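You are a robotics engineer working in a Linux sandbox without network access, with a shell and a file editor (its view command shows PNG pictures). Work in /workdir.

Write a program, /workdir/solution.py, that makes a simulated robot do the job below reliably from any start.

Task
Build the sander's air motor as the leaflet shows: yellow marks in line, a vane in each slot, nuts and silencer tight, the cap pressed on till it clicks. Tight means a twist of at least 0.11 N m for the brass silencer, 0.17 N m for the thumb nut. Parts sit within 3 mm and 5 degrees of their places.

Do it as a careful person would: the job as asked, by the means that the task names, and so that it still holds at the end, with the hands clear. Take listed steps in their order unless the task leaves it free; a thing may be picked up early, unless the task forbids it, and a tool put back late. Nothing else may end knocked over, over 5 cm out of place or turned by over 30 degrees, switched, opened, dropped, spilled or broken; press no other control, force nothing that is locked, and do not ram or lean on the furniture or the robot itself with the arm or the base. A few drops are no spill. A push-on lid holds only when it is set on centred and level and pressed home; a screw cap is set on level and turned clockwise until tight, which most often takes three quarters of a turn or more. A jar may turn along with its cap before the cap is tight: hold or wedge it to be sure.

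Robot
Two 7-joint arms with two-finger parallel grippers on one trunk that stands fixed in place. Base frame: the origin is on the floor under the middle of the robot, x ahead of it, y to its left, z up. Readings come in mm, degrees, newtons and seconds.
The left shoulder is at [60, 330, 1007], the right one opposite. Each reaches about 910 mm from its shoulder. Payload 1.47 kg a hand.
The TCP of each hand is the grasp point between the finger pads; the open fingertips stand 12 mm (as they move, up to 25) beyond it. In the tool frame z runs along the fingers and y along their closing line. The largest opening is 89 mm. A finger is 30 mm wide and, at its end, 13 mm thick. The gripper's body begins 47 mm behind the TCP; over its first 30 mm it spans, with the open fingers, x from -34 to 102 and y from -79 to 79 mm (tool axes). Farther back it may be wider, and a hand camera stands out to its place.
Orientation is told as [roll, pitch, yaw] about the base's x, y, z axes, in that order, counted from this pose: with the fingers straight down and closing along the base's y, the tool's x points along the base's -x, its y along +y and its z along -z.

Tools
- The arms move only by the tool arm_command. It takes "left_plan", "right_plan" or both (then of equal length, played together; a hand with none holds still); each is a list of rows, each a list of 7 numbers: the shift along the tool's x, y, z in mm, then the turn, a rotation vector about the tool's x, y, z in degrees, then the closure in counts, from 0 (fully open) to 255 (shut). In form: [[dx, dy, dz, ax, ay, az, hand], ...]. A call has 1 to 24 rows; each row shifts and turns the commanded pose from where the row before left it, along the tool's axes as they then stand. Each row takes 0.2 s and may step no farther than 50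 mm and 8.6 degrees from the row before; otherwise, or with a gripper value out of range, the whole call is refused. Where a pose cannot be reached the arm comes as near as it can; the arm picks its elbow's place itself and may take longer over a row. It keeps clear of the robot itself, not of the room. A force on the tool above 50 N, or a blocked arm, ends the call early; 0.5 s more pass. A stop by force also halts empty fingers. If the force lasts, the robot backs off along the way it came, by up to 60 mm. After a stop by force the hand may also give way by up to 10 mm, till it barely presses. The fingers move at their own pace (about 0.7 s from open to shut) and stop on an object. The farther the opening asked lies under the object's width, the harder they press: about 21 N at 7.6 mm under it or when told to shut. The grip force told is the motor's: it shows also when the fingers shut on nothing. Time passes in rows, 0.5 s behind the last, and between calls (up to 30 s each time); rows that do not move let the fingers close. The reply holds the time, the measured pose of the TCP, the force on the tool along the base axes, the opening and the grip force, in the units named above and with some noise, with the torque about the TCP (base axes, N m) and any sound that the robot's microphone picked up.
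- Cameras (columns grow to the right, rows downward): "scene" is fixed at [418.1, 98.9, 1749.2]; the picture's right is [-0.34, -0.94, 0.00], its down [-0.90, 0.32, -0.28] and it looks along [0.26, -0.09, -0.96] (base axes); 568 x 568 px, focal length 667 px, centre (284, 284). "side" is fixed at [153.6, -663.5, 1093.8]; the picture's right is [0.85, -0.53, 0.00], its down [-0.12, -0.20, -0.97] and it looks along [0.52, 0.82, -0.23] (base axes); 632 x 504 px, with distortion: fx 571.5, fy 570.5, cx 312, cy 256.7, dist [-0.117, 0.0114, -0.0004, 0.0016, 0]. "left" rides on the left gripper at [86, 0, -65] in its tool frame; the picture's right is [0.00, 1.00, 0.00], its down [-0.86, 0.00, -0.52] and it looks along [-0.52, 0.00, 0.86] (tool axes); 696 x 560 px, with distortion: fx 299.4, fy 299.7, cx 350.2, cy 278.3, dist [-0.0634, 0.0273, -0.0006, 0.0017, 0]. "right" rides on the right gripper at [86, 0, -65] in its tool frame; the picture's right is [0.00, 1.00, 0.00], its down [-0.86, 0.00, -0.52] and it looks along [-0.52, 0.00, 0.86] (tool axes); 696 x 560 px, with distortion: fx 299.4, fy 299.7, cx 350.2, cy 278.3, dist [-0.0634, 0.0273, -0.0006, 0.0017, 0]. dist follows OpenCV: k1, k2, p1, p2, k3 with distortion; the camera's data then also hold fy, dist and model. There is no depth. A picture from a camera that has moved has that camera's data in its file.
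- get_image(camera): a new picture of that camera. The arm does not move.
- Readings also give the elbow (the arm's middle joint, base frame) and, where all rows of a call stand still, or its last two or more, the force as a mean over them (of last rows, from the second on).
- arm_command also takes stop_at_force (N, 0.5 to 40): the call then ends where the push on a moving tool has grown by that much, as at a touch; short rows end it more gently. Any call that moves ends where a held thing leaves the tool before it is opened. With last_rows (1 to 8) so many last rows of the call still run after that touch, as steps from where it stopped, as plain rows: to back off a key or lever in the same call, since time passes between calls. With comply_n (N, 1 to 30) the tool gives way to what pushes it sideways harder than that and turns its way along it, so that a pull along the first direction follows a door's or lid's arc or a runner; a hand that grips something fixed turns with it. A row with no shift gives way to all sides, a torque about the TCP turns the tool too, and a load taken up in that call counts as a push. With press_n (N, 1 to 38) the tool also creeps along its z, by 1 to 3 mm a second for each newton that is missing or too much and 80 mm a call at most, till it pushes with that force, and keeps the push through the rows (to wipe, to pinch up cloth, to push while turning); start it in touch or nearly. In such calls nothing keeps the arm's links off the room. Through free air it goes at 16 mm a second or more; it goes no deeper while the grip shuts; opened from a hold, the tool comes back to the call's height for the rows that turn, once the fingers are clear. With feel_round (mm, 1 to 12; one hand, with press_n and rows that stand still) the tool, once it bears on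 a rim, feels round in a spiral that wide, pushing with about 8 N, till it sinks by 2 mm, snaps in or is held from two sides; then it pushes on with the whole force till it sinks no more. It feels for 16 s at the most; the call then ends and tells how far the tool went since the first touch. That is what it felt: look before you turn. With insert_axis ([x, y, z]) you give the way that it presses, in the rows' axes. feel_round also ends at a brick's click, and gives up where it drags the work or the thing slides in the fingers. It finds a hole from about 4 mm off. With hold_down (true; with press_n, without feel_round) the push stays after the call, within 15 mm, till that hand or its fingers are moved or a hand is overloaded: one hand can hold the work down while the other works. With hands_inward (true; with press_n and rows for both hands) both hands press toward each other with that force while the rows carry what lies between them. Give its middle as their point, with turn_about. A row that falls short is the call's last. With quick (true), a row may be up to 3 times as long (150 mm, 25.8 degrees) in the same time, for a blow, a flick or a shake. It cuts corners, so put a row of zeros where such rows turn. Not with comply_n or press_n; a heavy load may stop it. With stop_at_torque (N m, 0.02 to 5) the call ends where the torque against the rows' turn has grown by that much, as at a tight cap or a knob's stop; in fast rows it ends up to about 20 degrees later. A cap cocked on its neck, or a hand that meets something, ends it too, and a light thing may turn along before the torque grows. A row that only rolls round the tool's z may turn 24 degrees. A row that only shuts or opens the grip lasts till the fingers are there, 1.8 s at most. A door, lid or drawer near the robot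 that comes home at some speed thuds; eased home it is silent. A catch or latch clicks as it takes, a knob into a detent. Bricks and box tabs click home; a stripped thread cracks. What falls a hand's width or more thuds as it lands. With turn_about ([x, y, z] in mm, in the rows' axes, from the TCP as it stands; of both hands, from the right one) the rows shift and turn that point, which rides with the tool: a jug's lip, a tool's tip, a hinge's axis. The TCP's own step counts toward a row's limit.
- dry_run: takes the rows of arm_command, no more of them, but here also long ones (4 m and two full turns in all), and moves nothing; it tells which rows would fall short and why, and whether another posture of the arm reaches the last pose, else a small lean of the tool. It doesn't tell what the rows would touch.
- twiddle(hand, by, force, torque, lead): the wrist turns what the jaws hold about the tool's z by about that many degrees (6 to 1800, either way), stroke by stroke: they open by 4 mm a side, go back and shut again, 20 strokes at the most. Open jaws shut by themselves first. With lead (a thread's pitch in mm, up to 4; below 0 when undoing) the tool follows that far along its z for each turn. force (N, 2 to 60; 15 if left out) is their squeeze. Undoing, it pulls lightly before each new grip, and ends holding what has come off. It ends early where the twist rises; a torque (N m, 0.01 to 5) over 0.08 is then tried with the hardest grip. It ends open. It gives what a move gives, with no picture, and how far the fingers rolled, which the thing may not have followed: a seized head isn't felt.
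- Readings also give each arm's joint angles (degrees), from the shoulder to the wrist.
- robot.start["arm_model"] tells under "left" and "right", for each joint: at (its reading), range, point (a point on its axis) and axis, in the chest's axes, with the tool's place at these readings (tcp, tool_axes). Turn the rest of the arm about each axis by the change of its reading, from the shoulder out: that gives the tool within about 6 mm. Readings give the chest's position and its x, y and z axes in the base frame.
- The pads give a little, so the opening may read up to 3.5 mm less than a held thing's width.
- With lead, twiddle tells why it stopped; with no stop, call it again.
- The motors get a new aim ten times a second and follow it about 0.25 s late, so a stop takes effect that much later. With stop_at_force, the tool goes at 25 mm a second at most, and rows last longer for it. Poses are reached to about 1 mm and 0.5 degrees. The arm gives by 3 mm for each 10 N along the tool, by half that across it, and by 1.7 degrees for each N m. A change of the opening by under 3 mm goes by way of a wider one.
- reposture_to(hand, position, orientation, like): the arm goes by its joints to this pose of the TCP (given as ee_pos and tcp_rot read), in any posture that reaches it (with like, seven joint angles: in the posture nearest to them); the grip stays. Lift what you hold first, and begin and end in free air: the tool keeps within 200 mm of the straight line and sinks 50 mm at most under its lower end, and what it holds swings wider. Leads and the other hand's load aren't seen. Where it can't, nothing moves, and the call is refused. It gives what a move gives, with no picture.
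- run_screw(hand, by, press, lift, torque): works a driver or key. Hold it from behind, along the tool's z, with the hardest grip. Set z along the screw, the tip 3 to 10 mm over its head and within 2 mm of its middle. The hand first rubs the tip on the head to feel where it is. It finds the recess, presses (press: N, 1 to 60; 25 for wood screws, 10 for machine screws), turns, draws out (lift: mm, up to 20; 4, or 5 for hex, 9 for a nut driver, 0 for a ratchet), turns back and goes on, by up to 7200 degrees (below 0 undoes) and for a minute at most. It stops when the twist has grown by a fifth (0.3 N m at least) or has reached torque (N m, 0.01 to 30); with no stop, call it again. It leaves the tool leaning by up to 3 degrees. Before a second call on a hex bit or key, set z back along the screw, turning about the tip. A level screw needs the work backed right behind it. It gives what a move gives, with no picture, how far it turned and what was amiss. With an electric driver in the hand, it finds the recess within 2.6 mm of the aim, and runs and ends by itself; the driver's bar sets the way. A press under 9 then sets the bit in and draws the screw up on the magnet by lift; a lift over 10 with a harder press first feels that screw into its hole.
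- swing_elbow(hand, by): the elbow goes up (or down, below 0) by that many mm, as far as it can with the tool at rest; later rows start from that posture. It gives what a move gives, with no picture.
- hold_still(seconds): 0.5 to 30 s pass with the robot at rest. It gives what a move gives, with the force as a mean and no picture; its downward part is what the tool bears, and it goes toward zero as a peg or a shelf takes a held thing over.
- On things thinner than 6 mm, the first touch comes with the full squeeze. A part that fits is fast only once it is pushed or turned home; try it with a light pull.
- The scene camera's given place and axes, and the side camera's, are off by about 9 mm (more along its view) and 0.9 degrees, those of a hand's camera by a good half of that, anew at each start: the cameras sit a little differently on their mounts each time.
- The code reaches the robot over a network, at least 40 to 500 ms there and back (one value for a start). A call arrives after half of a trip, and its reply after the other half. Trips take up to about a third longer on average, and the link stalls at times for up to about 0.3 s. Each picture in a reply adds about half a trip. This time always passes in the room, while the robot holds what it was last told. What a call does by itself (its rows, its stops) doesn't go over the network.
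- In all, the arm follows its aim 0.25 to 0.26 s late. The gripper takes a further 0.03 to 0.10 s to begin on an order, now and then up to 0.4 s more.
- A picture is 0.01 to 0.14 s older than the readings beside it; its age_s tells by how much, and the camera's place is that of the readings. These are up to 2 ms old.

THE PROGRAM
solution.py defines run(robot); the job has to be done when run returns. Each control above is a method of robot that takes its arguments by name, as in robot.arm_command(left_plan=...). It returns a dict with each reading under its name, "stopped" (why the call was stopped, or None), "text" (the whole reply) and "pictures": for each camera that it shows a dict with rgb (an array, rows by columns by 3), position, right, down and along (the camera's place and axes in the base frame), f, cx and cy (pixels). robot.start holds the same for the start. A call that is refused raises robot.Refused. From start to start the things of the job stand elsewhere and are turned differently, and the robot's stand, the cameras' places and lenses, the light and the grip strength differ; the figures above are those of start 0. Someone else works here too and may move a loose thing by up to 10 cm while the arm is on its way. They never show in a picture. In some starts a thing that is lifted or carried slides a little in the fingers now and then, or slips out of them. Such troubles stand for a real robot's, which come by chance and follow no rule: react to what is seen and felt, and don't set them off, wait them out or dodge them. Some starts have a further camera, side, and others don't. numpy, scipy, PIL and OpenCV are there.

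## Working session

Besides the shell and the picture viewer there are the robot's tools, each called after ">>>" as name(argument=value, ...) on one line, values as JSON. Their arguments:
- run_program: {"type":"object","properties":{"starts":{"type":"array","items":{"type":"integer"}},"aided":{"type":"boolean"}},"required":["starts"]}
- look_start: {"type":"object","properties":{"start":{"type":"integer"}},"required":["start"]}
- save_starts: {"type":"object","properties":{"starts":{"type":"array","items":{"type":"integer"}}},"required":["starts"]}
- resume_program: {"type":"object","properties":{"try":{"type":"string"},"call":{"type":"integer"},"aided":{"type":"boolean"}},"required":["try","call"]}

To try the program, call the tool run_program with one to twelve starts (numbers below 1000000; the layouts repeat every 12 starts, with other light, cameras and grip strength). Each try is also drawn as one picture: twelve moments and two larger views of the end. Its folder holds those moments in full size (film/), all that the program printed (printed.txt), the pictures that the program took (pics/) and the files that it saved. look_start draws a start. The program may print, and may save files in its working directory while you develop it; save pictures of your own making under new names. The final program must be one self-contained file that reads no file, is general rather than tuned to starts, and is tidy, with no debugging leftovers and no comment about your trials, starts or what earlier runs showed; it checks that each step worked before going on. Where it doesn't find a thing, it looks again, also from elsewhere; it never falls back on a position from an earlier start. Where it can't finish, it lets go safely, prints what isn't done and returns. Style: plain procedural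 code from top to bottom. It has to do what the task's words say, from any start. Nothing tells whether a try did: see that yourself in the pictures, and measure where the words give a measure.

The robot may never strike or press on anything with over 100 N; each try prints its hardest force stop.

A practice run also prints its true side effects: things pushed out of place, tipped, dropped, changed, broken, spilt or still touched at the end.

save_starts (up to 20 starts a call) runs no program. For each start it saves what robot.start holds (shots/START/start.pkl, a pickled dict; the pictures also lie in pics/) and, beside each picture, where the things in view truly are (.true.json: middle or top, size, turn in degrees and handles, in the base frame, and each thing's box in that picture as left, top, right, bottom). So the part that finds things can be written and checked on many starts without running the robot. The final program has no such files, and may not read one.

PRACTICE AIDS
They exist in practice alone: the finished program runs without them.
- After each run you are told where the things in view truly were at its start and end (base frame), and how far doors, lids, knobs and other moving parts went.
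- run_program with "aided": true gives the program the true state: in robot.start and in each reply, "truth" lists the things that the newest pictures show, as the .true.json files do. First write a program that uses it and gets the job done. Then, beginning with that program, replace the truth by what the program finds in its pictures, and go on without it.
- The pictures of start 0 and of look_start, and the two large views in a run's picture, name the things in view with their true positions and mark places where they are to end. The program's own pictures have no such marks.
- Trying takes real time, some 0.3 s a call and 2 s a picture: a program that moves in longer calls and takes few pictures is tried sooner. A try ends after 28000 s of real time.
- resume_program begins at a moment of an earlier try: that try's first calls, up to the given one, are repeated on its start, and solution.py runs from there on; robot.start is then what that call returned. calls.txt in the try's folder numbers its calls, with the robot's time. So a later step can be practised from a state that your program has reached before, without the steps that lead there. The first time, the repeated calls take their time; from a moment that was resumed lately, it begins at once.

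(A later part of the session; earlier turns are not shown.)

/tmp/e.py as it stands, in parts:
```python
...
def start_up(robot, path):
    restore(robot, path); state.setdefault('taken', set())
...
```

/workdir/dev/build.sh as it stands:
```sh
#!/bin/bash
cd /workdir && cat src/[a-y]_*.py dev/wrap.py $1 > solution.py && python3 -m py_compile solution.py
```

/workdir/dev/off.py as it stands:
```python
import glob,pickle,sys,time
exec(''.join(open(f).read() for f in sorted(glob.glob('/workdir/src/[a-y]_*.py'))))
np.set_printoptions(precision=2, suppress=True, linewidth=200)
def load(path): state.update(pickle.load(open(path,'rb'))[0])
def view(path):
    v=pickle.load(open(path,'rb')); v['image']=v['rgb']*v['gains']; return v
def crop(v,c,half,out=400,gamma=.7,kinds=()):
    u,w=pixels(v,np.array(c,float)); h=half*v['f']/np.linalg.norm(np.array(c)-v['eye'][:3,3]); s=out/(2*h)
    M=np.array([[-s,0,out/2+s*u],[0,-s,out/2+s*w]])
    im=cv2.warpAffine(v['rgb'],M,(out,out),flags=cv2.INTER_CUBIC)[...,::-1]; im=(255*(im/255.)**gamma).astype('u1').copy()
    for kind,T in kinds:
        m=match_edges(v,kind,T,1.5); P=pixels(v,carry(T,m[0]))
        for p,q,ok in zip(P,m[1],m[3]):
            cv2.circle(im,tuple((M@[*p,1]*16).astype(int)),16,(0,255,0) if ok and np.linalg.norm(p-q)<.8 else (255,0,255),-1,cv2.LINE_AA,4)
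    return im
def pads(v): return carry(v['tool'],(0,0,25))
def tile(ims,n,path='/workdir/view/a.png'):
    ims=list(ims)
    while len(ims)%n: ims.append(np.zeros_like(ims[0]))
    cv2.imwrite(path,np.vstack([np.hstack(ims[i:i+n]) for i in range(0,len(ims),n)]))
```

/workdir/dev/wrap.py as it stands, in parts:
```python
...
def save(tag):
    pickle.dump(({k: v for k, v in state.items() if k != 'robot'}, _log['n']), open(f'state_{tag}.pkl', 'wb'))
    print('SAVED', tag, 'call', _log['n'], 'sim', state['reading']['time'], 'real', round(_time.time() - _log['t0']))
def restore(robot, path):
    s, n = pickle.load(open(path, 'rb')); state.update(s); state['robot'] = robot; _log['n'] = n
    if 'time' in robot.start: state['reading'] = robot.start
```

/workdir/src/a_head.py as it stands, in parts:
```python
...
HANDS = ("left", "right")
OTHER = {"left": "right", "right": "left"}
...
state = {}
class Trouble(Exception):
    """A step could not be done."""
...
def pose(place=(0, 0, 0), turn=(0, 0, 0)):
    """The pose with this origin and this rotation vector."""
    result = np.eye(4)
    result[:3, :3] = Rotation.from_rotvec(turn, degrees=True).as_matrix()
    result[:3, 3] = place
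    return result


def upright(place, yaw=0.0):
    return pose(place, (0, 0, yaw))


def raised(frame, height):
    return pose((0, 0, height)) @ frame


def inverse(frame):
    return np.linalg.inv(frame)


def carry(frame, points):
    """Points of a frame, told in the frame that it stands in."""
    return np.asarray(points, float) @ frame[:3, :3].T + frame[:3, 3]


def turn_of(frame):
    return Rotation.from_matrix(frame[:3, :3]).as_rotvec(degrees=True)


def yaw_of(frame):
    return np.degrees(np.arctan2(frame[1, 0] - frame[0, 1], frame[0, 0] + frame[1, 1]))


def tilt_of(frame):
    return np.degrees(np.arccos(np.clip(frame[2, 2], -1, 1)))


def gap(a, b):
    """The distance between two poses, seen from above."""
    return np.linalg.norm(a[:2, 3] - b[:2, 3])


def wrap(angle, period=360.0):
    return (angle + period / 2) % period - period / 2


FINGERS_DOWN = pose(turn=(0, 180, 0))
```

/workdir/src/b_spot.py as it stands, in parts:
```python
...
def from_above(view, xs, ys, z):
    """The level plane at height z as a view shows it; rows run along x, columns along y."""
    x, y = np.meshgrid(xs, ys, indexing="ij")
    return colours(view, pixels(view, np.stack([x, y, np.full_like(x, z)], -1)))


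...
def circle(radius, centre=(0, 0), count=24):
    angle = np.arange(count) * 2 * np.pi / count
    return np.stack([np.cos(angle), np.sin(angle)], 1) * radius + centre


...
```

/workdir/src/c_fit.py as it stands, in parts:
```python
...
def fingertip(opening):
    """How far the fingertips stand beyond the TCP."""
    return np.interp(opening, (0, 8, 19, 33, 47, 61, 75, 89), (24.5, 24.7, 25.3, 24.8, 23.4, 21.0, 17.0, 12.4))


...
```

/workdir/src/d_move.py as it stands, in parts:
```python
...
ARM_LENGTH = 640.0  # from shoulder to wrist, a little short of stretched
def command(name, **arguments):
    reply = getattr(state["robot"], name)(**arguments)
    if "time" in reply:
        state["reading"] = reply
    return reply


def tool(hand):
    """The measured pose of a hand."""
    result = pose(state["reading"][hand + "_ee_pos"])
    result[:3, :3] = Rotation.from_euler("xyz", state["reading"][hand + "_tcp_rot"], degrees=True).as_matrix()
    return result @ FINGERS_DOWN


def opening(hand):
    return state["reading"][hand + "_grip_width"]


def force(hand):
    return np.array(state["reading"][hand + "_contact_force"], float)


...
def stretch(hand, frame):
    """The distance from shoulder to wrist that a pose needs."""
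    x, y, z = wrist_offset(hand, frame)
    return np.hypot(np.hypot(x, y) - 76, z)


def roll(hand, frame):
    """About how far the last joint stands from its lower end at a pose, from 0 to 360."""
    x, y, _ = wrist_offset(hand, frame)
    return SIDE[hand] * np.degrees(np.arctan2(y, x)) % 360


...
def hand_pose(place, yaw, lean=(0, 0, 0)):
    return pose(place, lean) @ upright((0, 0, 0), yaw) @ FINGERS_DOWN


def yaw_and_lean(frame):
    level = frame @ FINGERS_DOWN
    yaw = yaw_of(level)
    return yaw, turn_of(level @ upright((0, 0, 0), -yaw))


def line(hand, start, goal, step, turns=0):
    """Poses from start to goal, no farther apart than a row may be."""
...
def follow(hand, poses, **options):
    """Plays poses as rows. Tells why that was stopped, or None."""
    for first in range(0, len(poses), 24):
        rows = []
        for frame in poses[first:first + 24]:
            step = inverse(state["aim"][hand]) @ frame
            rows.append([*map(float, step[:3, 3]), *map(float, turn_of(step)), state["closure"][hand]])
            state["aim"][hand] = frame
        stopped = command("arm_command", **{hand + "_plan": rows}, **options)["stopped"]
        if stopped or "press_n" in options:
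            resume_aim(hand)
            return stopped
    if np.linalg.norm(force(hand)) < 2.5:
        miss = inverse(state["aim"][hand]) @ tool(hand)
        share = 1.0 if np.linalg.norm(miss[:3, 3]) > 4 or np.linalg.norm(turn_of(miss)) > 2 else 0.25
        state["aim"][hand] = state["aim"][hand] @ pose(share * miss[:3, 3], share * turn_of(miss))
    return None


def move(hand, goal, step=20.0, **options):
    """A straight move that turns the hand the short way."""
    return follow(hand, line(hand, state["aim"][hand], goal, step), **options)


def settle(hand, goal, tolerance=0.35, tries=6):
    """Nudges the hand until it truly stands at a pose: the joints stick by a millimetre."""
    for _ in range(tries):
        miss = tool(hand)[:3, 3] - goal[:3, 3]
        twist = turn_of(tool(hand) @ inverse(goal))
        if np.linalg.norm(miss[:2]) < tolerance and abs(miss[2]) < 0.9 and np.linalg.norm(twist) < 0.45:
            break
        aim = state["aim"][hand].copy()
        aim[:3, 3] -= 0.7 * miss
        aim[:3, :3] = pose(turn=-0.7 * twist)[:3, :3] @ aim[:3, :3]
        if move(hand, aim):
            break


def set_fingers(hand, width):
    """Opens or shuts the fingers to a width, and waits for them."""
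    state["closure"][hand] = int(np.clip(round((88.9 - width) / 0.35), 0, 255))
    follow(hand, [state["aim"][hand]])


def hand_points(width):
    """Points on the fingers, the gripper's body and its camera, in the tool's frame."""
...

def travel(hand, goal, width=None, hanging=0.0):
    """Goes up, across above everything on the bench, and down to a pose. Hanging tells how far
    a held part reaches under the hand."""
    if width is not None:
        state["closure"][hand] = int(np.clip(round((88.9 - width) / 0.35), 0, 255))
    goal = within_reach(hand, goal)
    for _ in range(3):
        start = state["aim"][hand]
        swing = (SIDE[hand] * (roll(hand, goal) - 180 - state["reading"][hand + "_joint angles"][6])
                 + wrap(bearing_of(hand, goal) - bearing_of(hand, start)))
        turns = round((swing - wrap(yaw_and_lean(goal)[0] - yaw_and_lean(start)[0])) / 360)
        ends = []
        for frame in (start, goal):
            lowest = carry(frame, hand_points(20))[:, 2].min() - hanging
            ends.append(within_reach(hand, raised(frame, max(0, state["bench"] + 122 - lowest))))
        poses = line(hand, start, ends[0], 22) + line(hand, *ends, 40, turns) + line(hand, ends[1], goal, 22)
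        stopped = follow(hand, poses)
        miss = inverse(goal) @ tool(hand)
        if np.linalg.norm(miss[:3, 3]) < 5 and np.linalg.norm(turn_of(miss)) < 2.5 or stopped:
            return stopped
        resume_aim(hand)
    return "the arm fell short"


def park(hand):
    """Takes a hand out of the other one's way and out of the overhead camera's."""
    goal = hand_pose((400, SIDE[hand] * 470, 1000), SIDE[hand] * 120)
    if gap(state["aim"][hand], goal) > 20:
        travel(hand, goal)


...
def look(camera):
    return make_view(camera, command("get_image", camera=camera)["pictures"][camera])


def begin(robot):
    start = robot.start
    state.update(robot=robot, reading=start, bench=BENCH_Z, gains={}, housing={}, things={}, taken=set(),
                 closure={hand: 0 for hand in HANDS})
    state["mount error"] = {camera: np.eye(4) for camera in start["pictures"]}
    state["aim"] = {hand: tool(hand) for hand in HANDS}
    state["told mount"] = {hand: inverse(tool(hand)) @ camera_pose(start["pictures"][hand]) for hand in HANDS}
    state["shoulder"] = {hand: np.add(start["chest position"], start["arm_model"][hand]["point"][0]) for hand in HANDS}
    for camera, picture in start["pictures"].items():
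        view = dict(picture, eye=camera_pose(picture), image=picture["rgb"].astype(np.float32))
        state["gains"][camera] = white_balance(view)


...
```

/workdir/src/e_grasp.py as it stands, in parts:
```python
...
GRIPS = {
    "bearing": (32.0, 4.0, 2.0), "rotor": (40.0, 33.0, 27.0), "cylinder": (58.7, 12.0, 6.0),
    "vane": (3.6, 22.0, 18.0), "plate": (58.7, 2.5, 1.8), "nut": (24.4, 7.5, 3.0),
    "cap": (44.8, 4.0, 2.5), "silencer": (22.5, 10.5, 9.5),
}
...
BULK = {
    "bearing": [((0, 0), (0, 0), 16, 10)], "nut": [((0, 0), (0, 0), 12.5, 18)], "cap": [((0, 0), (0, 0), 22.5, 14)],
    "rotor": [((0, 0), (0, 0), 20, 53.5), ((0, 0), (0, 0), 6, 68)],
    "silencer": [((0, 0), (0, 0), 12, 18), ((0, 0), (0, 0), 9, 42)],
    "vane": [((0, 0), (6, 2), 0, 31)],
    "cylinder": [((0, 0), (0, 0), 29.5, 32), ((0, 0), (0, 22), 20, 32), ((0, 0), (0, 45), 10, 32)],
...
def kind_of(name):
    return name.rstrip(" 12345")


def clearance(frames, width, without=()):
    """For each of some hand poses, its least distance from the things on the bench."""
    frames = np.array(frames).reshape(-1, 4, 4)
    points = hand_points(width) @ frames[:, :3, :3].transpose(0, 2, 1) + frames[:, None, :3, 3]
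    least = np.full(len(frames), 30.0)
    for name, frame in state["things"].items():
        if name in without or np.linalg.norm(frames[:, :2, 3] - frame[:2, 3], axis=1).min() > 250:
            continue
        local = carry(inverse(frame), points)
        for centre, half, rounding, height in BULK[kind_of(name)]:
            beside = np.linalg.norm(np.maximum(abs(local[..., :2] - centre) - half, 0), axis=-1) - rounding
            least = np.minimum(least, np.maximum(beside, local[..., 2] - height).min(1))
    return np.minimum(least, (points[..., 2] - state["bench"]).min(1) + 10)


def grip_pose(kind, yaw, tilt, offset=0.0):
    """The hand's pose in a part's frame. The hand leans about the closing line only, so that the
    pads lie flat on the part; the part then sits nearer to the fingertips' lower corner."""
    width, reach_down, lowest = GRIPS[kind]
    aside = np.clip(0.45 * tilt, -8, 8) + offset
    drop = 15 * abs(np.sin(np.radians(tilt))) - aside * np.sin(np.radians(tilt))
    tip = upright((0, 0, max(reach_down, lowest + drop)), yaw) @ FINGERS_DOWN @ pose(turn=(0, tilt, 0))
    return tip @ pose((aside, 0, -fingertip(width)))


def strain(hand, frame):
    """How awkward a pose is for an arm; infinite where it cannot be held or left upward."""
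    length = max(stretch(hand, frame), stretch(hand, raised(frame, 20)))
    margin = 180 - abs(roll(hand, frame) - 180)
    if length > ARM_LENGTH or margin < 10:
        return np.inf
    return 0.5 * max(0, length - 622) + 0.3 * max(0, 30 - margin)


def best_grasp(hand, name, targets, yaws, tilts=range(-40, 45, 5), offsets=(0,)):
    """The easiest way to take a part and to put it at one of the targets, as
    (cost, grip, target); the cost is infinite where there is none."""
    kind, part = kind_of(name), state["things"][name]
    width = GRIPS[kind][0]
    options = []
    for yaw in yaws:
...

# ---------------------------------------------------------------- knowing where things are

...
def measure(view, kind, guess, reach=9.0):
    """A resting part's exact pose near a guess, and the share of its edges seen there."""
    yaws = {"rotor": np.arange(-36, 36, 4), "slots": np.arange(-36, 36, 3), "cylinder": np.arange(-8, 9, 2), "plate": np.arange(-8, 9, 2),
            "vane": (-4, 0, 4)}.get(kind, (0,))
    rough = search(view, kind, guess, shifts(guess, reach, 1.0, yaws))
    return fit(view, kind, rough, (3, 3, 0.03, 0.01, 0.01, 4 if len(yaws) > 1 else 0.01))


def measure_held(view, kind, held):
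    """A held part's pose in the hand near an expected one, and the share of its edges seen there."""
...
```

```bash
cd /workdir; cat > dev/e4.py <<'E'
def run(robot):
    start_up(robot, '/workdir/runs/011_start0/state_vanehover1.pkl')
    h = 'right'
    move(h, raised(state['aim'][h], 15))
    base = tool(h); cur = [base.copy()]
    R = base[:3, :3]
    def go(tag, offs):
        rows = []
        for o in offs:
            T = base.copy(); T[:3, 3] += o[:3]
            if len(o) > 3: T[:3, :3] = pose(turn=o[3:])[:3, :3] @ R
            s = inverse(cur[0]) @ T; cur[0] = T
            rows.append([*map(float, s[:3, 3]), *map(float, turn_of(s)), 255])
        r = command('arm_command', right_plan=rows)
        print(tag, 'cmd', (cur[0][:3, 3] - base[:3, 3]).round(2), 'err', (tool(h)[:3, 3] - cur[0][:3, 3]).round(2), turn_of(tool(h) @ inverse(cur[0])).round(2), r['right_joint angles'])
    lat = np.array([-np.sin(np.radians(32)), np.cos(np.radians(32)), 0]); z = np.array([0, 0, 1.]); rad = np.array([lat[1], -lat[0], 0])
    for k in (0, .4, .8, 1.2, 1.6, 2.0, 3, 2.6, 2.2, 1.8, 1.4, 1, 0): go('lat', [lat * k])
    for k in (0, 0): go('still', [lat * k])
    rng = np.random.default_rng(0)
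    for i in range(4):
        go('kick', [np.r_[rng.normal(0, 3, 3), rng.normal(0, 1, 3)]])
        go('  approach', [z * 6 + lat * 4, z * 3, z * 0])
    for i in range(4):
        go('kick', [np.r_[rng.normal(0, 3, 3), rng.normal(0, 1, 3)]])
        d = np.r_[lat * 3 + z * 2 + rad * 2, 0.7, 0.7, 0.7]
        go('  dither', [d * s * (-1) ** j for j, s in enumerate(np.linspace(1, 0, 9))])
        go('    down', [-z * 2, -z * 4])
    for i in range(2):
        go('up', [z * 12])
        for k in (9, 6, 3, 0, -3): go('  step', [z * k])
E
cat dev/e2.py dev/e4.py > /tmp/e.py; dev/build.sh /tmp/e.py
```

```text
(no output)
```

>>> resume_program(try="011_start0", call=146)

```text
start 0: the program ran to its end; ended at 273 s after 48 calls; force stops 0; side effects: motor vane1 is still touched; picture: runs/012_start0/film.png
truly, at the start (base frame, mm): ball bearing middle [556.0, 184.0, 745.0], turned -111.0 degrees; ball bearing middle [570.0, 269.0, 745.0], turned -127.0 degrees; slotted rotor middle [847.0, 190.0, 784.0], turned -95.0 degrees; motor cylinder middle [684.0, 273.0, 756.0], turned -123.0 degrees; rotor vane middle [545.0, -54.0, 764.0], turned 12.0 degrees; rotor vane middle [553.0, -91.0, 764.0], turned 12.0 degrees; rotor vane middle [561.0, -128.0, 764.0], turned 12.0 degrees; rotor vane middle [569.0, -165.0, 764.0], turned 12.0 degrees; rotor vane middle [577.0, -203.0, 764.0], turned 12.0 degrees; end plate middle [675.0, -140.0, 748.0], turned -101.0 degrees; thumb nut middle [824.0, -53.0, 749.0], turned -101.0 degrees; thumb nut middle [780.0, -192.0, 749.0], turned -123.0 degrees; dust cap middle [724.0, -268.0, 747.0], turned -59.0 degrees; brass silencer middle [842.0, 131.0, 786.0], turned -95.0 degrees; vane block middle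 [561.0, -128.0, 750.0], turned -78.0 degrees
truly, at the end (base frame, mm): ball bearing middle [570.0, 269.0, 745.0], turned -127.0 degrees; slotted rotor middle [680.0, 61.0, 790.0], turned 160.0 degrees; motor cylinder middle [680.0, 60.0, 794.0], turned -90.0 degrees; rotor vane middle [666.0, 66.0, 794.0], turned 159.0 degrees; rotor vane middle [672.0, 49.0, 843.0], turned -128.0 degrees; rotor vane middle [561.0, -128.0, 764.0], turned 12.0 degrees; rotor vane middle [569.0, -165.0, 764.0], turned 12.0 degrees; rotor vane middle [577.0, -202.0, 764.0], turned 12.0 degrees; end plate middle [675.0, -140.0, 748.0], turned -101.0 degrees; thumb nut middle [824.0, -53.0, 749.0], turned -101.0 degrees; thumb nut middle [780.0, -192.0, 749.0], turned -123.0 degrees; dust cap middle [724.0, -268.0, 747.0], turned -59.0 degrees; brass silencer middle [842.0, 130.0, 786.0], turned -94.0 degrees; rotor block middle [844.0, 164.0, 756.0], turned -94.0 degrees; vane block middle [561.0, -128.0, 750.0], turned -78.0 degrees; leaflet middle [1022.0, 69.0, 873.0], turned -91.0 degrees
 0. 0.] err [ 1.   0.  -0.7] [-0.04  0.28  0.04] [20.9, 52.8, 18.8, 57.4, -12.7, 62.4, -15.5]
    down cmd [ 0.  0. -4.] err [0.6 0.8 0.7] [-0.04  0.28  0.04] [20.9, 52.9, 18.7, 57.7, -12.8, 62.0, -15.4]
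kick cmd [-3.03 -0.63 -0.48] err [ 0.03  1.23 -0.22] [0.   0.48 0.21] [20.3, 51.9, 19.4, 59.2, -12.2, 61.6, -16.0]
  dither cmd [0. 0. 0.] err [ 0.8 -0.4  1. ] [-0.04  0.28  0.04] [20.9, 52.6, 18.8, 57.5, -12.6, 62.4, -15.5]
    down cmd [ 0.  0. -4.] err [ 0.9 -0.2  0. ] [-0.04  0.28  0.04] [20.9, 52.8, 18.7, 57.9, -12.7, 61.9, -15.5]
kick cmd [-1.96 -0.39  2.35] err [-0.34  0.99 -0.15] [-0.15  0.22 -0.11] [18.2, 50.4, 21.9, 62.7, -14.5, 58.5, -15.8]
  dither cmd [0. 0. 0.] err [1.2 0.3 0.6] [0.06 0.08 0.02] [19.8, 52.8, 20.9, 57.7, -14.7, 62.2, -14.6]
    down cmd [ 0.  0. -4.] err [ 0.6 -0.4 -0.2] [0.06 0.08 0.02] [19.6, 52.8, 20.8, 58.5, -14.7, 61.5, -14.6]
kick cmd [4.04 2.34 0.79] err [ 0.56  0.86 -0.49] [-0.12  0.11 -0.09] [21.0, 56.7, 21.0, 50.1, -14.4, 67.4, -17.2]
  dither cmd [0. 0. 0.] err [0.5 0.7 1. ] [ 0.  -0.   0.1] [19.9, 52.7, 20.7, 57.8, -14.7, 62.2, -14.7]
    down cmd [ 0.  0. -4.] err [ 0.5 -0.6 -1. ] [-0.08  0.06  0.1 ] [19.7, 52.8, 20.7, 58.6, -14.7, 61.5, -14.7]
up cmd [ 0.  0. 12.] err [-0.5 -0.3 -1.9] [-0.18  0.26  0.22] [20.0, 52.2, 20.8, 57.1, -14.4, 63.7, -14.8]
  step cmd [0. 0. 9.] err [-0.4 -0.1  0. ] [-0.08  0.06  0.1 ] [19.9, 52.1, 20.8, 57.5, -14.5, 63.2, -14.7]
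  step cmd [0. 0. 6.] err [-0.2 -0.5  0. ] [-0.08  0.06  0.1 ] [19.8, 52.2, 20.7, 57.9, -14.5, 62.7, -14.7]
  step cmd [0. 0. 3.] err [-0.1 -0.6 -0.3] [-0.08  0.06  0.1 ] [19.8, 52.3, 20.7, 58.1, -14.5, 62.4, -14.7]
  step cmd [0. 0. 0.] err [-0.1 -0.7 -0.6] [-0.08  0.06  0.1 ] [19.8, 52.4, 20.6, 58.5, -14.6, 61.9, -14.7]
  step cmd [ 0.  0. -3.] err [ 0.5  0.3 -0.1] [-0.08  0.06  0.1 ] [19.9, 52.8, 20.6, 58.3, -14.6, 61.7, -14.7]
up cmd [ 0.  0. 12.] err [-0.2  0.4  0.1] [-0.08  0.06  0.2 ] [20.1, 52.1, 20.7, 57.0, -14.3, 63.7, -14.8]
  step cmd [0. 0. 9.] err [0.2 0.4 0. ] [-0.08  0.06  0.1 ] [20.1, 52.2, 20.6, 57.2, -14.4, 63.3, -14.8]
  step cmd [0. 0. 6.] err [ 0.9  0.3 -0.9] [ 0.  -0.   0.1] [20.1, 52.5, 20.6, 57.3, -14.4, 62.8, -14.8]
  step cmd [0. 0. 3.] err [ 0.6  0.5 -1.2] [-0.08  0.06  0.1 ] [20.1, 52.7, 20.5, 57.6, -14.5, 62.5, -14.8]
  step cmd [0. 0. 0.] err [ 0.7  0.4 -0.1] [-0.08  0.06  0.1 ] [20.0, 52.8, 20.5, 57.8, -14.5, 62.2, -14.7]
  step cmd [ 0.  0. -3.] err [ 0.9  0.6 -1.7] [-0.08  0.06  0.1 ] [20.0, 53.0, 20.4, 58.1, -14.5, 61.7, -14.7]
```

```bash
cd /workdir; head -30 runs/012_start0/printed.txt
```

```text
lat cmd [0. 0. 0.] err [ 0.3 -0.1  0.4] [-0. -0.  0.] [20.6, 52.2, 19.1, 58.4, -13.0, 61.7, -15.2]
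lat cmd [-0.21  0.34  0.  ] err [0.91 0.46 0.6 ] [-0. -0.  0.] [20.8, 52.4, 19.0, 57.9, -13.1, 61.9, -15.2]
lat cmd [-0.42  0.68  0.  ] err [-0.18  0.52 -0.1 ] [-0. -0.  0.] [20.8, 52.2, 19.0, 58.4, -13.1, 61.7, -15.1]
lat cmd [-0.64  1.02  0.  ] err [0.24 0.18 0.3 ] [-0. -0.  0.] [20.8, 52.2, 19.0, 58.3, -13.1, 61.8, -15.1]
lat cmd [-0.85  1.36  0.  ] err [ 0.35 -0.16  0.2 ] [-0. -0.  0.] [20.8, 52.2, 19.0, 58.3, -13.1, 61.8, -15.1]
lat cmd [-1.06  1.7   0.  ] err [-0.14  1.    0.3 ] [-0. -0.  0.] [20.9, 52.3, 19.0, 58.3, -13.1, 61.8, -14.9]
lat cmd [-1.59  2.54  0.  ] err [ 0.49 -0.04  0.1 ] [-0. -0.  0.] [20.9, 52.3, 19.0, 58.3, -13.1, 61.8, -14.9]
lat cmd [-1.38  2.2   0.  ] err [0.38 0.3  0.1 ] [-0. -0.  0.] [20.9, 52.3, 19.0, 58.3, -13.1, 61.8, -14.9]
lat cmd [-1.17  1.87  0.  ] err [0.07 0.63 0.1 ] [-0. -0.  0.] [20.9, 52.3, 19.0, 58.3, -13.1, 61.8, -14.9]
lat cmd [-0.95  1.53  0.  ] err [0.95 0.57 0.3 ] [-0. -0.  0.] [20.9, 52.5, 19.0, 57.9, -13.1, 61.9, -15.1]
lat cmd [-0.74  1.19  0.  ] err [0.64 0.91 0.  ] [-0. -0.  0.] [20.9, 52.5, 19.0, 57.9, -13.1, 61.9, -15.0]
lat cmd [-0.53  0.85  0.  ] err [ 0.23  0.15 -0.1 ] [-0. -0.  0.] [20.8, 52.2, 19.0, 58.4, -13.1, 61.7, -15.1]
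lat cmd [0. 0. 0.] err [ 0.7 -0.1  0.3] [-0. -0.  0.] [20.7, 52.3, 19.0, 58.1, -13.0, 61.9, -15.2]
still cmd [0. 0. 0.] err [ 0.7 -0.1  0.5] [-0. -0.  0.] [20.7, 52.3, 19.0, 58.1, -13.0, 61.9, -15.2]
still cmd [0. 0. 0.] err [ 0.6 -0.1  0.5] [-0. -0.  0.] [20.7, 52.3, 19.0, 58.1, -13.0, 61.9, -15.2]
kick cmd [ 0.38 -0.4   1.92] err [0.42 0.3  1.08] [-0.11  0.54  0.14] [20.6, 52.3, 19.2, 57.8, -13.0, 62.2, -15.8]
  approach cmd [0. 0. 0.] err [ 0.7  0.4 -0.1] [-0. -0.  0.] [20.8, 52.4, 19.0, 58.1, -13.0, 61.8, -15.2]
kick cmd [ 3.91  2.84 -2.11] err [ 0.99 -0.54 -0.09] [-0.09  0.19 -0.05] [22.2, 54.4, 18.0, 54.5, -14.1, 63.7, -14.9]
  approach cmd [0. 0. 0.] err [-0.1  0.6  0.6] [0.1  0.29 0.05] [20.7, 52.5, 19.1, 57.7, -12.8, 62.3, -15.4]
kick cmd [-6.98 -0.66 -3.74] err [ 0.28 -0.14 -0.06] [ 0.01  0.11 -0.12] [20.8, 50.4, 18.5, 62.2, -13.5, 59.8, -13.8]
  approach cmd [0. 0. 0.] err [1.  0.1 1.7] [-0.04  0.28  0.04] [20.8, 52.7, 18.9, 57.2, -12.8, 62.6, -15.4]
kick cmd [ 1.23  3.13 -0.39] err [0.37 0.07 1.49] [0.3  0.36 0.21] [19.9, 51.9, 19.7, 59.4, -12.2, 60.0, -16.2]
  approach cmd [0. 0. 0.] err [ 0.4 -0.1  0.7] [0.18 0.23 0.05] [20.7, 52.4, 19.0, 57.9, -12.7, 62.1, -15.5]
kick cmd [ 2.71  0.28 -2.23] err [1.39 0.12 1.33] [ 0.18  0.16 -0.14] [21.5, 53.4, 18.3, 56.1, -13.5, 62.8, -15.3]
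  dither cmd [0. 0. 0.] err [ 1.   0.  -0.7] [-0.04  0.28  0.04] [20.9, 52.8, 18.8, 57.4, -12.7, 62.4, -15.5]
    down cmd [ 0.  0. -4.] err [0.6 0.8 0.7] [-0.04  0.28  0.04] [20.9, 52.9, 18.7, 57.7, -12.8, 62.0, -15.4]
kick cmd [-3.03 -0.63 -0.48] err [ 0.03  1.23 -0.22] [0.   0.48 0.21] [20.3, 51.9, 19.4, 59.2, -12.2, 61.6, -16.0]
  dither cmd [0. 0. 0.] err [ 0.8 -0.4  1. ] [-0.04  0.28  0.04] [20.9, 52.6, 18.8, 57.5, -12.6, 62.4, -15.5]
    down cmd [ 0.  0. -4.] err [ 0.9 -0.2  0. ] [-0.04  0.28  0.04] [20.9, 52.8, 18.7, 57.9, -12.7, 61.9, -15.5]
kick cmd [-1.96 -0.39  2.35] err [-0.34  0.99 -0.15] [-0.15  0.22 -0.11] [18.2, 50.4, 21.9, 62.7, -14.5, 58.5, -15.8]
```

```bash
cd /workdir
python3 - <<'E'
import json,glob
for s in range(12):
    t=json.load(open(glob.glob(f'/workdir/shots/{s}/**/*scene*.true.json',recursive=True)[0]))
    t=t if isinstance(t,list) else t.get('things',t)
    print(s,[(o['name'][:7],[round(x) for x in o.get('middle',o.get('top'))[:2]],o.get('turn')) for o in t if any(k in o['name'] for k in('leaf','nut','cap','plate','silen'))])
print(t[0])
E
```

```text
Traceback (most recent call last):
  File "<stdin>", line 5, in <module>
TypeError: 'NoneType' object is not subscriptable
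```

```bash
cd /workdir; python3 - <<'E'
import json,glob
for s in range(12):
    t=json.load(open(glob.glob(f'/workdir/shots/{s}/**/*scene*.true.json',recursive=True)[0]))
    t=t if isinstance(t,list) else t.get('things',t)
    if s==0: print(t[0])
    k=[k for k in t[0] if 'middle' in k][0]; tk=[k for k in t[0] if 'turn' in k][0]
    print(s,[(o['name'][:7],[round(x) for x in o[k][:2]],o.get(tk)) for o in t if k in o and any(w in o['name'] for w in('leaf','nut','cap','plate','silen'))])
E
```

```text
{'name': 'ball bearing', 'centre': [556.0, 184.0, 745.0], 'size': [32.0, 32.0, 10.0], 'yaw': -111.0, 'tilt': 0, 'foot_top_z': [740.0, 750.0], 'box': [182, 399, 204, 422]}Traceback (most recent call last):
  File "<stdin>", line 6, in <module>
IndexError: list index out of range
```

```bash
cd /workdir; python3 - <<'E'
import json,glob
for s in range(12):
    seen={}
    for f in glob.glob(f'/workdir/shots/{s}/**/*.true.json',recursive=True):
        t=json.load(open(f)); t=t if isinstance(t,list) else t.get('things',t)
        for o in t:
            if 'centre' in o and any(w in o['name'] for w in('leaf','nut','cap','plate','silen','rotor block')): seen[(o['name'][:7],*[round(x) for x in o['centre'][:2]])]=round(o['yaw'])
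    print(s,' '.join(f'{k[0]}({k[1]},{k[2]})'+(f'{v}' if k[0][:3] in('lea','end') else '') for k,v in sorted(seen.items())))
E
```

```text
0 brass s(842,131) dust ca(724,-268) end pla(675,-140)-101 thumb n(780,-192) thumb n(824,-53)
1 brass s(828,171) dust ca(701,-293) end pla(643,-183)-57 thumb n(724,-88) thumb n(805,-168)
2 brass s(788,130) dust ca(702,-315) end pla(700,-142)-84 rotor b(785,164) thumb n(746,-236) thumb n(803,-11)
3 brass s(807,243) dust ca(610,-297) end pla(708,-167)-75 thumb n(786,-31) thumb n(788,-205)
4 brass s(843,109) dust ca(710,-299) end pla(609,-205)-98 thumb n(716,-176) thumb n(769,-138)
5 brass s(808,164) dust ca(740,-322) end pla(581,-64)-57 thumb n(804,-198) thumb n(814,-70)
6 brass s(814,104) dust ca(719,-280) end pla(665,-147)-94 thumb n(791,-136) thumb n(885,-112)
7 brass s(840,89) dust ca(718,-245) end pla(713,-130)-74 thumb n(846,-133) thumb n(895,-128)
8 brass s(854,175) dust ca(688,-323) end pla(822,-40)-120 thumb n(702,-216) thumb n(707,-89)
9 brass s(846,117) dust ca(745,-318) end pla(722,-195)-93 thumb n(766,-5) thumb n(770,-100)
10 brass s(773,204) dust ca(725,-329) end pla(679,-150)-99 thumb n(761,-184) thumb n(816,-76)
11 brass s(794,157) dust ca(708,-289) end pla(687,-155)-95 thumb n(779,-239) thumb n(791,-114)
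```

```bash
cd /workdir; python3 - <<'E'
import re
p='src/d_move.py'; s=open(p).read()
a=s.index('def settle('); b=s.index('def set_fingers(')
s=s[:a]+'''def descend(hand, goal, step, limit):
    """A move straight down that ends at a touch. Tells whether it did."""
    stopped = move(hand, goal, step, stop_at_force=limit)
    if stopped and gap(tool(hand), goal) < 2:
        state["aim"][hand] = raised(goal, state["aim"][hand][2, 3] - goal[2, 3])
    return bool(stopped)


def lift(hand, height):
    move(hand, raised(state["aim"][hand], height), 10)


def ask_opening(hand, width):
    """Sets the opening that the fingers go to during the next rows."""
    state["closure"][hand] = int(np.clip(round((88.9 - width) / 0.35), 0, 255))


'''+s[b:]
s=s.replace('''    state["closure"][hand] = int(np.clip(round((88.9 - width) / 0.35), 0, 255))
    follow(hand, [state["aim"][hand]])''','''    ask_opening(hand, width)
    follow(hand, [state["aim"][hand]])''')
s=s.replace('''def travel(hand, goal, width=None, hanging=0.0):
    """Goes up, across above everything on the bench, and down to a pose. Hanging tells how far
    a held part reaches under the hand."""
    if width is not None:
        state["closure"][hand] = int(np.clip(round((88.9 - width) / 0.35), 0, 255))
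''','''def travel(hand, goal, width=None):
    """Goes up, across above everything on the bench, and down to a pose."""
    if width is not None:
        ask_opening(hand, width)
    points = hand_points(20)
    if hand in state["held"]:
        points = np.vstack([points, state["held"][hand][1][:3, 3]])
''').replace('''carry(frame, hand_points(20))[:, 2].min() - hanging''','''carry(frame, points)[:, 2].min()''')
s=s.replace("taken=set(),","taken=set(), held={},").replace("> 2 else 0.25","> 2 else 0.2")
open(p,'w').write(s)

p='src/e_grasp.py'; s=open(p).read()
a=s.index('def clearance('); b=s.index('# ---------------------------------------------------------------- knowing')
s=s[:a]+'''def clearance(frames, width, without=()):
    """For each of some hand poses, its least distance from the bench, the things on it and
    the leaflet, which leans back from just behind the farthest parts."""
    frames = np.array(frames).reshape(-1, 4, 4)
    points = hand_points(width) @ frames[:, :3, :3].transpose(0, 2, 1) + frames[:, None, :3, 3]
    height = points[..., 2] - state["bench"]
    leaflet = np.maximum(815, frames[:, :1, 3] + 25 * frames[:, :1, 2] + 40) + 0.65 * height
    least = np.minimum(height + 10, leaflet - points[..., 0]).min(1).clip(None, 30)
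    for name, frame in state["things"].items():
        if name in without or np.linalg.norm(frames[:, :2, 3] - frame[:2, 3], axis=1).min() > 220:
            continue
        local = carry(inverse(frame), points)
        for centre, half, rounding, top in BULK[kind_of(name)]:
            beside = np.linalg.norm(np.maximum(abs(local[..., :2] - centre) - half, 0), axis=-1) - rounding
            least = np.minimum(least, np.maximum(beside, local[..., 2] - top).min(1))
    return least


def grip_pose(kind, yaw, tilt):
    """The hand's pose in a part's frame. The hand leans about the closing line only, so that the
    pads lie flat on the part; the part then sits nearer to the fingertips' lower corner. A vane
    is held by the pads' edge instead, which keeps the fingers off the rotor's shaft."""
    width, reach_down, lowest = GRIPS[kind]
    aside = -9.0 if kind == "vane" else np.clip(0.45 * tilt, -8, 8)
    drop = 15 * abs(np.sin(np.radians(tilt))) - aside * np.sin(np.radians(tilt))
    tip = upright((0, 0, max(reach_down, lowest + drop)), yaw) @ FINGERS_DOWN @ pose(turn=(0, tilt, 0))
    return tip @ pose((aside, 0, -fingertip(width)))


def grips_of(kind):
    """All the ways to hold a part."""
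    yaws = {"vane": (0, 180), "cylinder": (90, 270, 78, 102, 258, 282)}
    yaws["plate"] = yaws["cylinder"]
    tilts = (6,) if kind == "vane" else range(-40, 45, 5)
    return [grip_pose(kind, yaw, tilt) for yaw in yaws.get(kind, range(0, 360, 15)) for tilt in tilts]


def strain(hand, frame):
    """How awkward a pose is for an arm; infinite where it cannot be held or left upward."""
    length = max(stretch(hand, frame), stretch(hand, raised(frame, 20)))
    margin = 180 - abs(roll(hand, frame) - 180)
    if length > ARM_LENGTH or margin < 10:
        return np.inf
    return 0.5 * max(0, length - 622) + 0.3 * max(0, 30 - margin)


def roll_between(hand, a, b):
    return abs(roll(hand, a) - roll(hand, b))


def best_grasp(hand, name, targets):
    """The easiest way to take a part and to put it at one of the targets, as
    (cost, grip, target); the cost is infinite where there is none."""
    kind, part = kind_of(name), state["things"][name]
    width = GRIPS[kind][0]
    options = [(strain(hand, part @ grip) + 0.6 * tilt_of(grip @ FINGERS_DOWN)
                + 0.02 * roll_between(hand, part @ grip, state["aim"][hand]), grip) for grip in grips_of(kind)]
    options = [option for option in options if np.isfinite(option[0])]
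    if options:
        room = clearance([part @ grip for _, grip in options], width + 14, [name])
        options = [(cost + 2 * max(0, 8 - free), grip) for (cost, grip), free in zip(options, room) if free > 1]
    best = (np.inf, None, None)
    for cost, grip in sorted(options, key=lambda option: option[0]):
        if cost >= best[0]:
            break
        frames = np.array(targets) @ grip
        totals = cost + np.array([strain(hand, f) + 0.02 * roll_between(hand, f, part @ grip) for f in frames])
        usable = np.flatnonzero(totals < best[0])
        if len(usable):
            room = np.minimum(*(clearance(frames[usable], width + more, [name]) for more in (0, 8)))
            totals = np.where(room > 1.3, totals[usable] + np.maximum(0, 6 - room), np.inf)
            if totals.min() < best[0]:
                best = (totals.min(), grip, targets[usable[totals.argmin()]])
    return best


'''+s[b:]
open(p,'w').write(s)
E
cat > src/f_handle.py <<'E'

# ---------------------------------------------------------------- taking and placing

def spun(frame, period=15):
    return [frame @ upright((0, 0, 0), yaw) for yaw in range(0, 360, period)]


def choose_grasp(name, places, hands):
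    """The best hand, its grip, and the place in the housing's frame that goes with it."""
    plans = {hand: best_grasp(hand, name, [state["housing"][hand] @ place for place in places]) for hand in hands}
    hand = min(plans, key=lambda h: plans[h][0])
    cost, grip, target = plans[hand]
    print("  plan", name, {h: round(p[0], 1) for h, p in plans.items()}, grip is not None and tilt_of(grip @ FINGERS_DOWN).round())  # dbg
    if grip is None:
        raise Trouble(f"the {kind_of(name)} is out of reach")
    return hand, grip, inverse(state["housing"][hand]) @ target


def holding(hand):
    name, _ = state["held"][hand]
    return abs(opening(hand) - GRIPS[kind_of(name)][0] + 0.5) < 2.8


def fetch(name, places, hands=HANDS):
    """Takes a part in a way that suits one of the places. Gives the hand and that place."""
    kind = kind_of(name)
    width = GRIPS[kind][0]
    for _ in range(6):
        hand, grip, place = choose_grasp(name, places, hands)
        park(OTHER[hand])
        travel(hand, raised(state["things"][name] @ grip, 40), width + 30)
        part, share = measure(look(hand), kind, state["things"][name])
        show(f"  {name} seen {share:.2f}", part)  # dbg
        if share < 0.5:
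            raise Trouble("not seen")
        state["things"][name] = part
        hand, grip, place = choose_grasp(name, places, [hand])
        goal = part @ grip
        if roll_between(hand, goal, state["aim"][hand]) > 25:
            travel(hand, raised(goal, 40))
        ask_opening(hand, width + 14)
        follow(hand, line(hand, state["aim"][hand], raised(goal, 40), 20) + [raised(goal, 30), raised(goal, 22)])
        if descend(hand, goal, 4, 6):
            raise Trouble("touched")
        set_fingers(hand, 0)
        held = inverse(tool(hand)) @ part
        held[1, 3] = inverse(grip)[1, 3]
        if kind == "vane":
            held[:3, :3] = inverse(grip)[:3, :3]
        state["held"][hand] = (name, held)
        state["taken"].add(name)
        del state["things"][name]
        lift(hand, 30)
        if holding(hand):
            return hand, place
        raise Trouble("not held")


def carry_to(hand, seat, entry):
    """Brings the held part over its seat."""
    name, held = state["held"][hand]
    travel(hand, raised(seat @ inverse(held), entry + 7))
    view = look(hand)
    seen, share = measure_held(view, kind_of(name), held)
    show(f"  in hand {share:.2f} w {opening(hand)}", inverse(held) @ seen)  # dbg
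    return view


NUDGES = [(0, 0), (0, 0), (0, 0.7), (0, -0.7), (0.8, 0), (-0.8, 0), (0, 0), (0.7, 1.2), (-0.7, -1.2), (-0.7, 1.2), (0.7, -1.2)]


def lower(hand, seat, entry, end, limit=7.0):
    """Lowers the held part from above its entry height to its end height, trying a little
    aside wherever it lands on an edge."""
    _, held = state["held"][hand]
    height = entry
    for nudge in NUDGES:
        goal = seat @ pose((*nudge, 0)) @ inverse(held)
        move(hand, raised(goal, height + 2.5))
        touched = descend(hand, raised(goal, end), limit / 3, limit)
        height = (tool(hand) @ held)[2, 3] - seat[2, 3]
        show(f"  lower {nudge} {touched} F {force(hand)}", inverse(seat) @ tool(hand) @ held)  # dbg
        if not touched or height < max(end, 0) + 1.5:
            return
    raise Trouble("does not go in")


def let_go(hand, seat):
    name, _ = state["held"].pop(hand)
    set_fingers(hand, GRIPS[kind_of(name)][0] + 8)
    lift(hand, 30)
    state["things"][name] = seat


def press(hand, place, newtons):
    """Presses on a spot with the shut fingertips. Gives the height where they end, and the reply."""
    start = yaw_and_lean(state["aim"][hand])[0]
    frames = [hand_pose(place + (0, 0, fingertip(0)), yaw) for yaw in start + np.arange(0, 360, 15)]
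    costs = [strain(hand, f) + 0.05 * roll_between(hand, f, state["aim"][hand]) for f in frames]
    goal = frames[np.argmin(costs + np.maximum(0, 6 - clearance(frames, 0)))]
    park(OTHER[hand])
    if gap(goal, state["aim"][hand]) < 15 and roll_between(hand, goal, state["aim"][hand]) < 20:
        set_fingers(hand, 0)
        move(hand, raised(goal, 12))
    else:
        travel(hand, raised(goal, 12), 0)
    descend(hand, raised(goal, -3), 2, 4)
    print("  touch", tool(hand)[2, 3] - goal[2, 3])  # dbg
    follow(hand, [state["aim"][hand]] * 10, press_n=newtons)
    height, reply = tool(hand)[2, 3] - goal[2, 3], state["reading"]
    print("  pressed", height, force(hand), reply["text"][-300:])  # dbg
    move(hand, raised(goal, 35), 10)
    return height, reply
E
cat > src/g_steps.py <<'E'

# ---------------------------------------------------------------- the steps

def fit_vane(name):
    hand = "right"
    housing = state["housing"][hand]
    slot = pose((14.1, 0, 0))
    places = [upright((0, 0, 13.5), 228) @ slot @ upright((0, 0, 0), yaw) for yaw in (0, 180)]
    state["things"]["rotor"] = housing @ pose((0, 0, -21.8))
    _, place = fetch(name, places, [hand])
    place = inverse(upright((0, 0, 13.5), 228)) @ place
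    angle = 232 - (232 - state["slots"]) % 72
    view = carry_to(hand, housing @ upright((0, 0, 0), angle) @ place, 32)
    rotor, share = measure(view, "slots", housing @ upright((0, 0, -21.8), angle), 1)
    show(f"  rotor {share:.2f}", inverse(housing) @ rotor)  # dbg
    angle += wrap(yaw_of(inverse(housing) @ rotor) - angle, 72)
    middle = upright(np.r_[(rotor[:2, 3] + housing[:2, 3]) / 2, housing[2, 3]], yaw_of(housing))
    lower(hand, middle @ upright((0, 0, 0), angle) @ place, 32, 13.5, 4)
    grip = inverse(state["held"][hand][1])
    follow(hand, [housing @ upright((0, 0, 13.5), a) @ place @ grip for a in np.linspace(angle, 156, 12)[1:]])
    print("  swung", force(hand))  # dbg
    let_go(hand, housing @ upright((0, 0, 0), 156) @ place)
    del state["things"][name]
    state["slots"] = 159
E
cat >> dev/wrap.py <<'E'
def show(tag, T):
    print(tag, T[:3, 3].round(2), turn_of(T).round(1))
def start_up(robot, path):
    restore(robot, path); state.setdefault('taken', set()); state.setdefault('held', {})
E
cat > dev/e4.py <<'E'
def run(robot):
    start_up(robot, '/workdir/runs/011_start0/state_vane0.pkl')
    state['slots'] = 159
    for k in range(2, 6):
        fit_vane(f'vane {k}')
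    save('vanes')
    hand, place = fetch('plate', spun(pose((0, 0, 32)), 180))
    seat = state['housing'][hand] @ place
    carry_to(hand, seat, 19)
    save('platehover')
    lower(hand, seat, 19, -1)
    let_go(hand, seat)
    p, share = measure(look(hand), 'plate', seat); show('plate %.2f' % share, inverse(seat) @ p)
    save('plate')
    hand, place = fetch('bearing 2', spun(pose((0, 0, 44))))
    seat = state['housing'][hand] @ raised(place, -7)
    carry_to(hand, seat, 10)
    save('b2hover')
    lower(hand, seat, 10, 6.8)
    let_go(hand, seat)
    press(hand, seat[:3, 3] + (0, 0, 10), 15)
    p, share = measure(look(hand), 'bearing', seat); show('bearing %.2f' % share, inverse(seat) @ p)
    save('b2')
E
dev/build.sh dev/e4.py; export OMP_NUM_THREADS=1; cat > /tmp/a.py <<'E'
exec(open('/workdir/dev/off.py').read())
load('/workdir/runs/011_start0/state_vane0.pkl')
H=state['housing']['right']; state['things']['rotor']=H@pose((0,0,-21.8))
g=grip_pose('vane',0,6)
for z in (12,13.5,15):
  P=[H@upright((0,0,z),a)@pose((14.1,0,0))@g for a in (240,232,228,200,170,156,150)]
  print(z,clearance(P,3.6),clearance(P,11.6),[round(stretch('right',p)) for p in P],[round(roll('right',p)) for p in P])
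t=time.time(); print(best_grasp('right','plate',[H@pose((0,0,32)),H@upright((0,0,32),180)])[0],time.time()-t)
t=time.time(); print(best_grasp('left','bearing 2',[H@upright((0,0,44),a) for a in range(0,360,15)])[0],time.time()-t)
E
python3 /tmp/a.py
```

```text
12 [-0.19 -0.19  0.6   0.6   0.6   0.6   0.6 ] [-2.5  -0.49  0.29  0.51  0.61  0.75  0.29] [616, 613, 611, 610, 623, 633, 638] [150, 159, 163, 193, 225, 239, 245]
13.5 [1.31 1.31 1.31 2.1  2.1  2.1  2.1 ] [-2.08  1.01  1.01  1.79  1.79  1.79  1.79] [616, 613, 611, 611, 623, 633, 638] [150, 159, 163, 193, 225, 239, 245]
15 [1.44 2.33 2.33 2.33 2.33 2.33 2.33] [-1.72  2.51  2.51  3.29  3.29  3.29  3.29] [616, 613, 612, 611, 624, 634, 638] [150, 159, 163, 193, 225, 239, 245]
14.318284889589972 0.22627568244934082
0.03306034106046639 0.1746828556060791
```

```bash
cd /workdir; sed -i 's/13\.5/14.5/g' src/g_steps.py; dev/build.sh dev/e4.py
```

```text
(no output)
```

>>> resume_program(try="011_start0", call=131)

```text
start 0: the program crashed; ended at 310 s after 67 calls; force stops 0; side effects: none; picture: runs/013_start0/film.png
truly, at the start (base frame, mm): ball bearing middle [556.0, 184.0, 745.0], turned -111.0 degrees; ball bearing middle [570.0, 269.0, 745.0], turned -127.0 degrees; slotted rotor middle [847.0, 190.0, 784.0], turned -95.0 degrees; motor cylinder middle [684.0, 273.0, 756.0], turned -123.0 degrees; rotor vane middle [545.0, -54.0, 764.0], turned 12.0 degrees; rotor vane middle [553.0, -91.0, 764.0], turned 12.0 degrees; rotor vane middle [561.0, -128.0, 764.0], turned 12.0 degrees; rotor vane middle [569.0, -165.0, 764.0], turned 12.0 degrees; rotor vane middle [577.0, -203.0, 764.0], turned 12.0 degrees; end plate middle [675.0, -140.0, 748.0], turned -101.0 degrees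; thumb nut middle [824.0, -53.0, 749.0], turned -101.0 degrees; thumb nut middle [780.0, -192.0, 749.0], turned -123.0 degrees; dust cap middle [724.0, -268.0, 747.0], turned -59.0 degrees; brass silencer middle [842.0, 131.0, 786.0], turned -95.0 degrees; vane block middle [561.0, -128.0, 750.0], turned -78.0 degrees
truly, at the end (base frame, mm): ball bearing middle [570.0, 269.0, 745.0], turned -127.0 degrees; slotted rotor middle [680.0, 61.0, 790.0], turned -132.0 degrees; motor cylinder middle [680.0, 60.0, 794.0], turned -90.0 degrees; rotor vane middle [669.0, 49.0, 794.0], turned -128.0 degrees; rotor vane middle [689.0, 46.0, 794.0], turned 125.0 degrees; rotor vane middle [695.0, 64.0, 794.0], turned -164.0 degrees; rotor vane middle [681.0, 76.0, 794.0], turned -93.0 degrees; rotor vane middle [667.0, 66.0, 794.0], turned -23.0 degrees; end plate middle [680.0, 60.0, 818.0], turned -90.0 degrees; thumb nut middle [824.0, -53.0, 749.0], turned -101.0 degrees; thumb nut middle [780.0, -192.0, 749.0], turned -123.0 degrees; dust cap middle [724.0, -268.0, 747.0], turned -59.0 degrees; brass silencer middle [842.0, 130.0, 786.0], turned -94.0 degrees; rotor block middle [844.0, 164.0, 756.0], turned -94.0 degrees; vane block middle [561.0, -129.0, 750.0], turned -78.0 degrees; leaflet middle [1022.0, 69.0, 873.0], turned -91.0 degrees
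0.1 -0.5  0.9] [-0.44  0.71 13.97] [-0.  -0.1 -0.1]
  swung [-1.6 -1.  -0.2]
  plan vane 3 {'right': np.float64(11.4)} 6.0
  vane 3 seen 1.00 [ 561.13 -128.18  748.  ] [-0. -0. 14.]
  plan vane 3 {'right': np.float64(10.4)} 6.0
  in hand 0.00 w 3.6 [-0.  0. -0.] [ 0. -0. -0.]
  rotor 0.98 [ -0.     0.77 -21.8 ] [   0.     0.  -130.9]
  lower (0, 0) False F [ 0.4 -0.2  0.1] [ 0.51  0.14 14.81] [-0.2 -0.1 -0. ]
  swung [-0.6 -1.3  0.9]
  plan vane 4 {'right': np.float64(11.4)} 6.0
  vane 4 seen 1.00 [ 569.44 -165.43  748.  ] [-0.  -0.  14.6]
  plan vane 4 {'right': np.float64(10.3)} 6.0
  in hand 0.00 w 3.7 [ 0. -0.  0.] [-0. -0.  0.]
  rotor 0.98 [  0.19   0.75 -21.8 ] [   0.     0.  -130.1]
  lower (0, 0) False F [-0.4 -0.2 -0.9] [ 1.02 -0.74 15.19] [-0.1 -0.1 -0. ]
  swung [-1.5 -2.4  0.9]
  plan vane 5 {'right': np.float64(11.4)} 6.0
  vane 5 seen 1.00 [ 577.13 -203.29  748.  ] [ 0.  -0.  15.1]
  plan vane 5 {'right': np.float64(10.2)} 6.0
  in hand 0.00 w 3.7 [-0. -0.  0.] [-0. -0.  0.]
  rotor 0.96 [  0.22   0.77 -21.8 ] [   0.     0.  -131.9]
  lower (0, 0) False F [-0.5 -0.9  0. ] [ 0.88  0.84 15.17] [0.1 0.1 0.1]
  swung [-1.  -1.5 -0.8]
SAVED vanes call 183 sim 287.6 real 225
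  plan plate {'left': np.float64(25.6), 'right': np.float64(14.3)} 15.0
  plate seen 0.51 [ 674.15 -139.48  739.99] [ -0.    0.  -11.3]
  plan plate {'right': np.float64(13.0)} 15.0
  in hand 0.86 w 58.8 [-0.78 -0.32 -0.32] [-0.4  0.2 -0.4]
SAVED platehover call 191 sim 301.4 real 246
  lower (0, 0) True F [-0.6 -0.1 -0.6] [ 0.56  0.01 13.49] [-0.1  0.1  0.2]
  lower (0, 0) False F [-0.3  0.5 -0.2] [0.27 0.16 0.38] [0.  0.1 0.1]
plate 0.73 [-0.08 -0.17 -0.  ] [-0.   0.  -0.3]
SAVED plate call 198 sim 309.4 real 261
  plan bearing 2 {'left': inf, 'right': inf} False
Traceback (most recent call last):
  File "solution.py", line 1053, in run
    hand, place = fetch('bearing 2', spun(pose((0, 0, 44))))
                  ~~~~~^^^^^^^^^^^^^^^^^^^^^^^^^^^^^^^^^^^^^
  File "solution.py", line 902, in fetch
    hand, grip, place = choose_grasp(name, places, hands)
                        ~~~~~~~~~~~~^^^^^^^^^^^^^^^^^^^^^
  File "solution.py", line 888, in choose_grasp
    raise Trouble(f"the {kind_of(name)} is out of reach")
<run_path>.Trouble: the bearing is out of reach
```

```bash
cd /workdir; export OMP_NUM_THREADS=1; ls runs/013_start0/*.pkl | xargs -n1 basename | tr '\n' ' '; cat > /tmp/a.py <<'E'
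exec(open('/workdir/dev/off.py').read())
R='/workdir/runs/013_start0/'
load(R+'state_vanes.pkl')
fs=sorted(glob.glob(R+'v0*.pkl'))
ims=[]
H=state['housing']['right']
for f in fs:
    v=view(f)
    if gap(v['tool'],H)>40: continue
    g=np.arange(-30,30,.15)
    im=from_above(v,H[0,3]-g,H[1,3]-g,H[2,3]+31.2)[...,::-1]
    im=(255*(np.clip(im,0,255)/255)**.7).astype('u1').copy()
    for r in (20,23): cv2.circle(im,(200,200),int(r/.15),(0,255,0),1)
    ims.append(im)
tile(ims[1:5],2)
E
python3 /tmp/a.py
```

```text
state_plate.pkl state_platehover.pkl state_vanes.pkl v0133.pkl v0139.pkl v0146.pkl v0152.pkl v0159.pkl v0165.pkl v0172.pkl v0178.pkl v0185.pkl v0191.pkl v0198.pkl 
```

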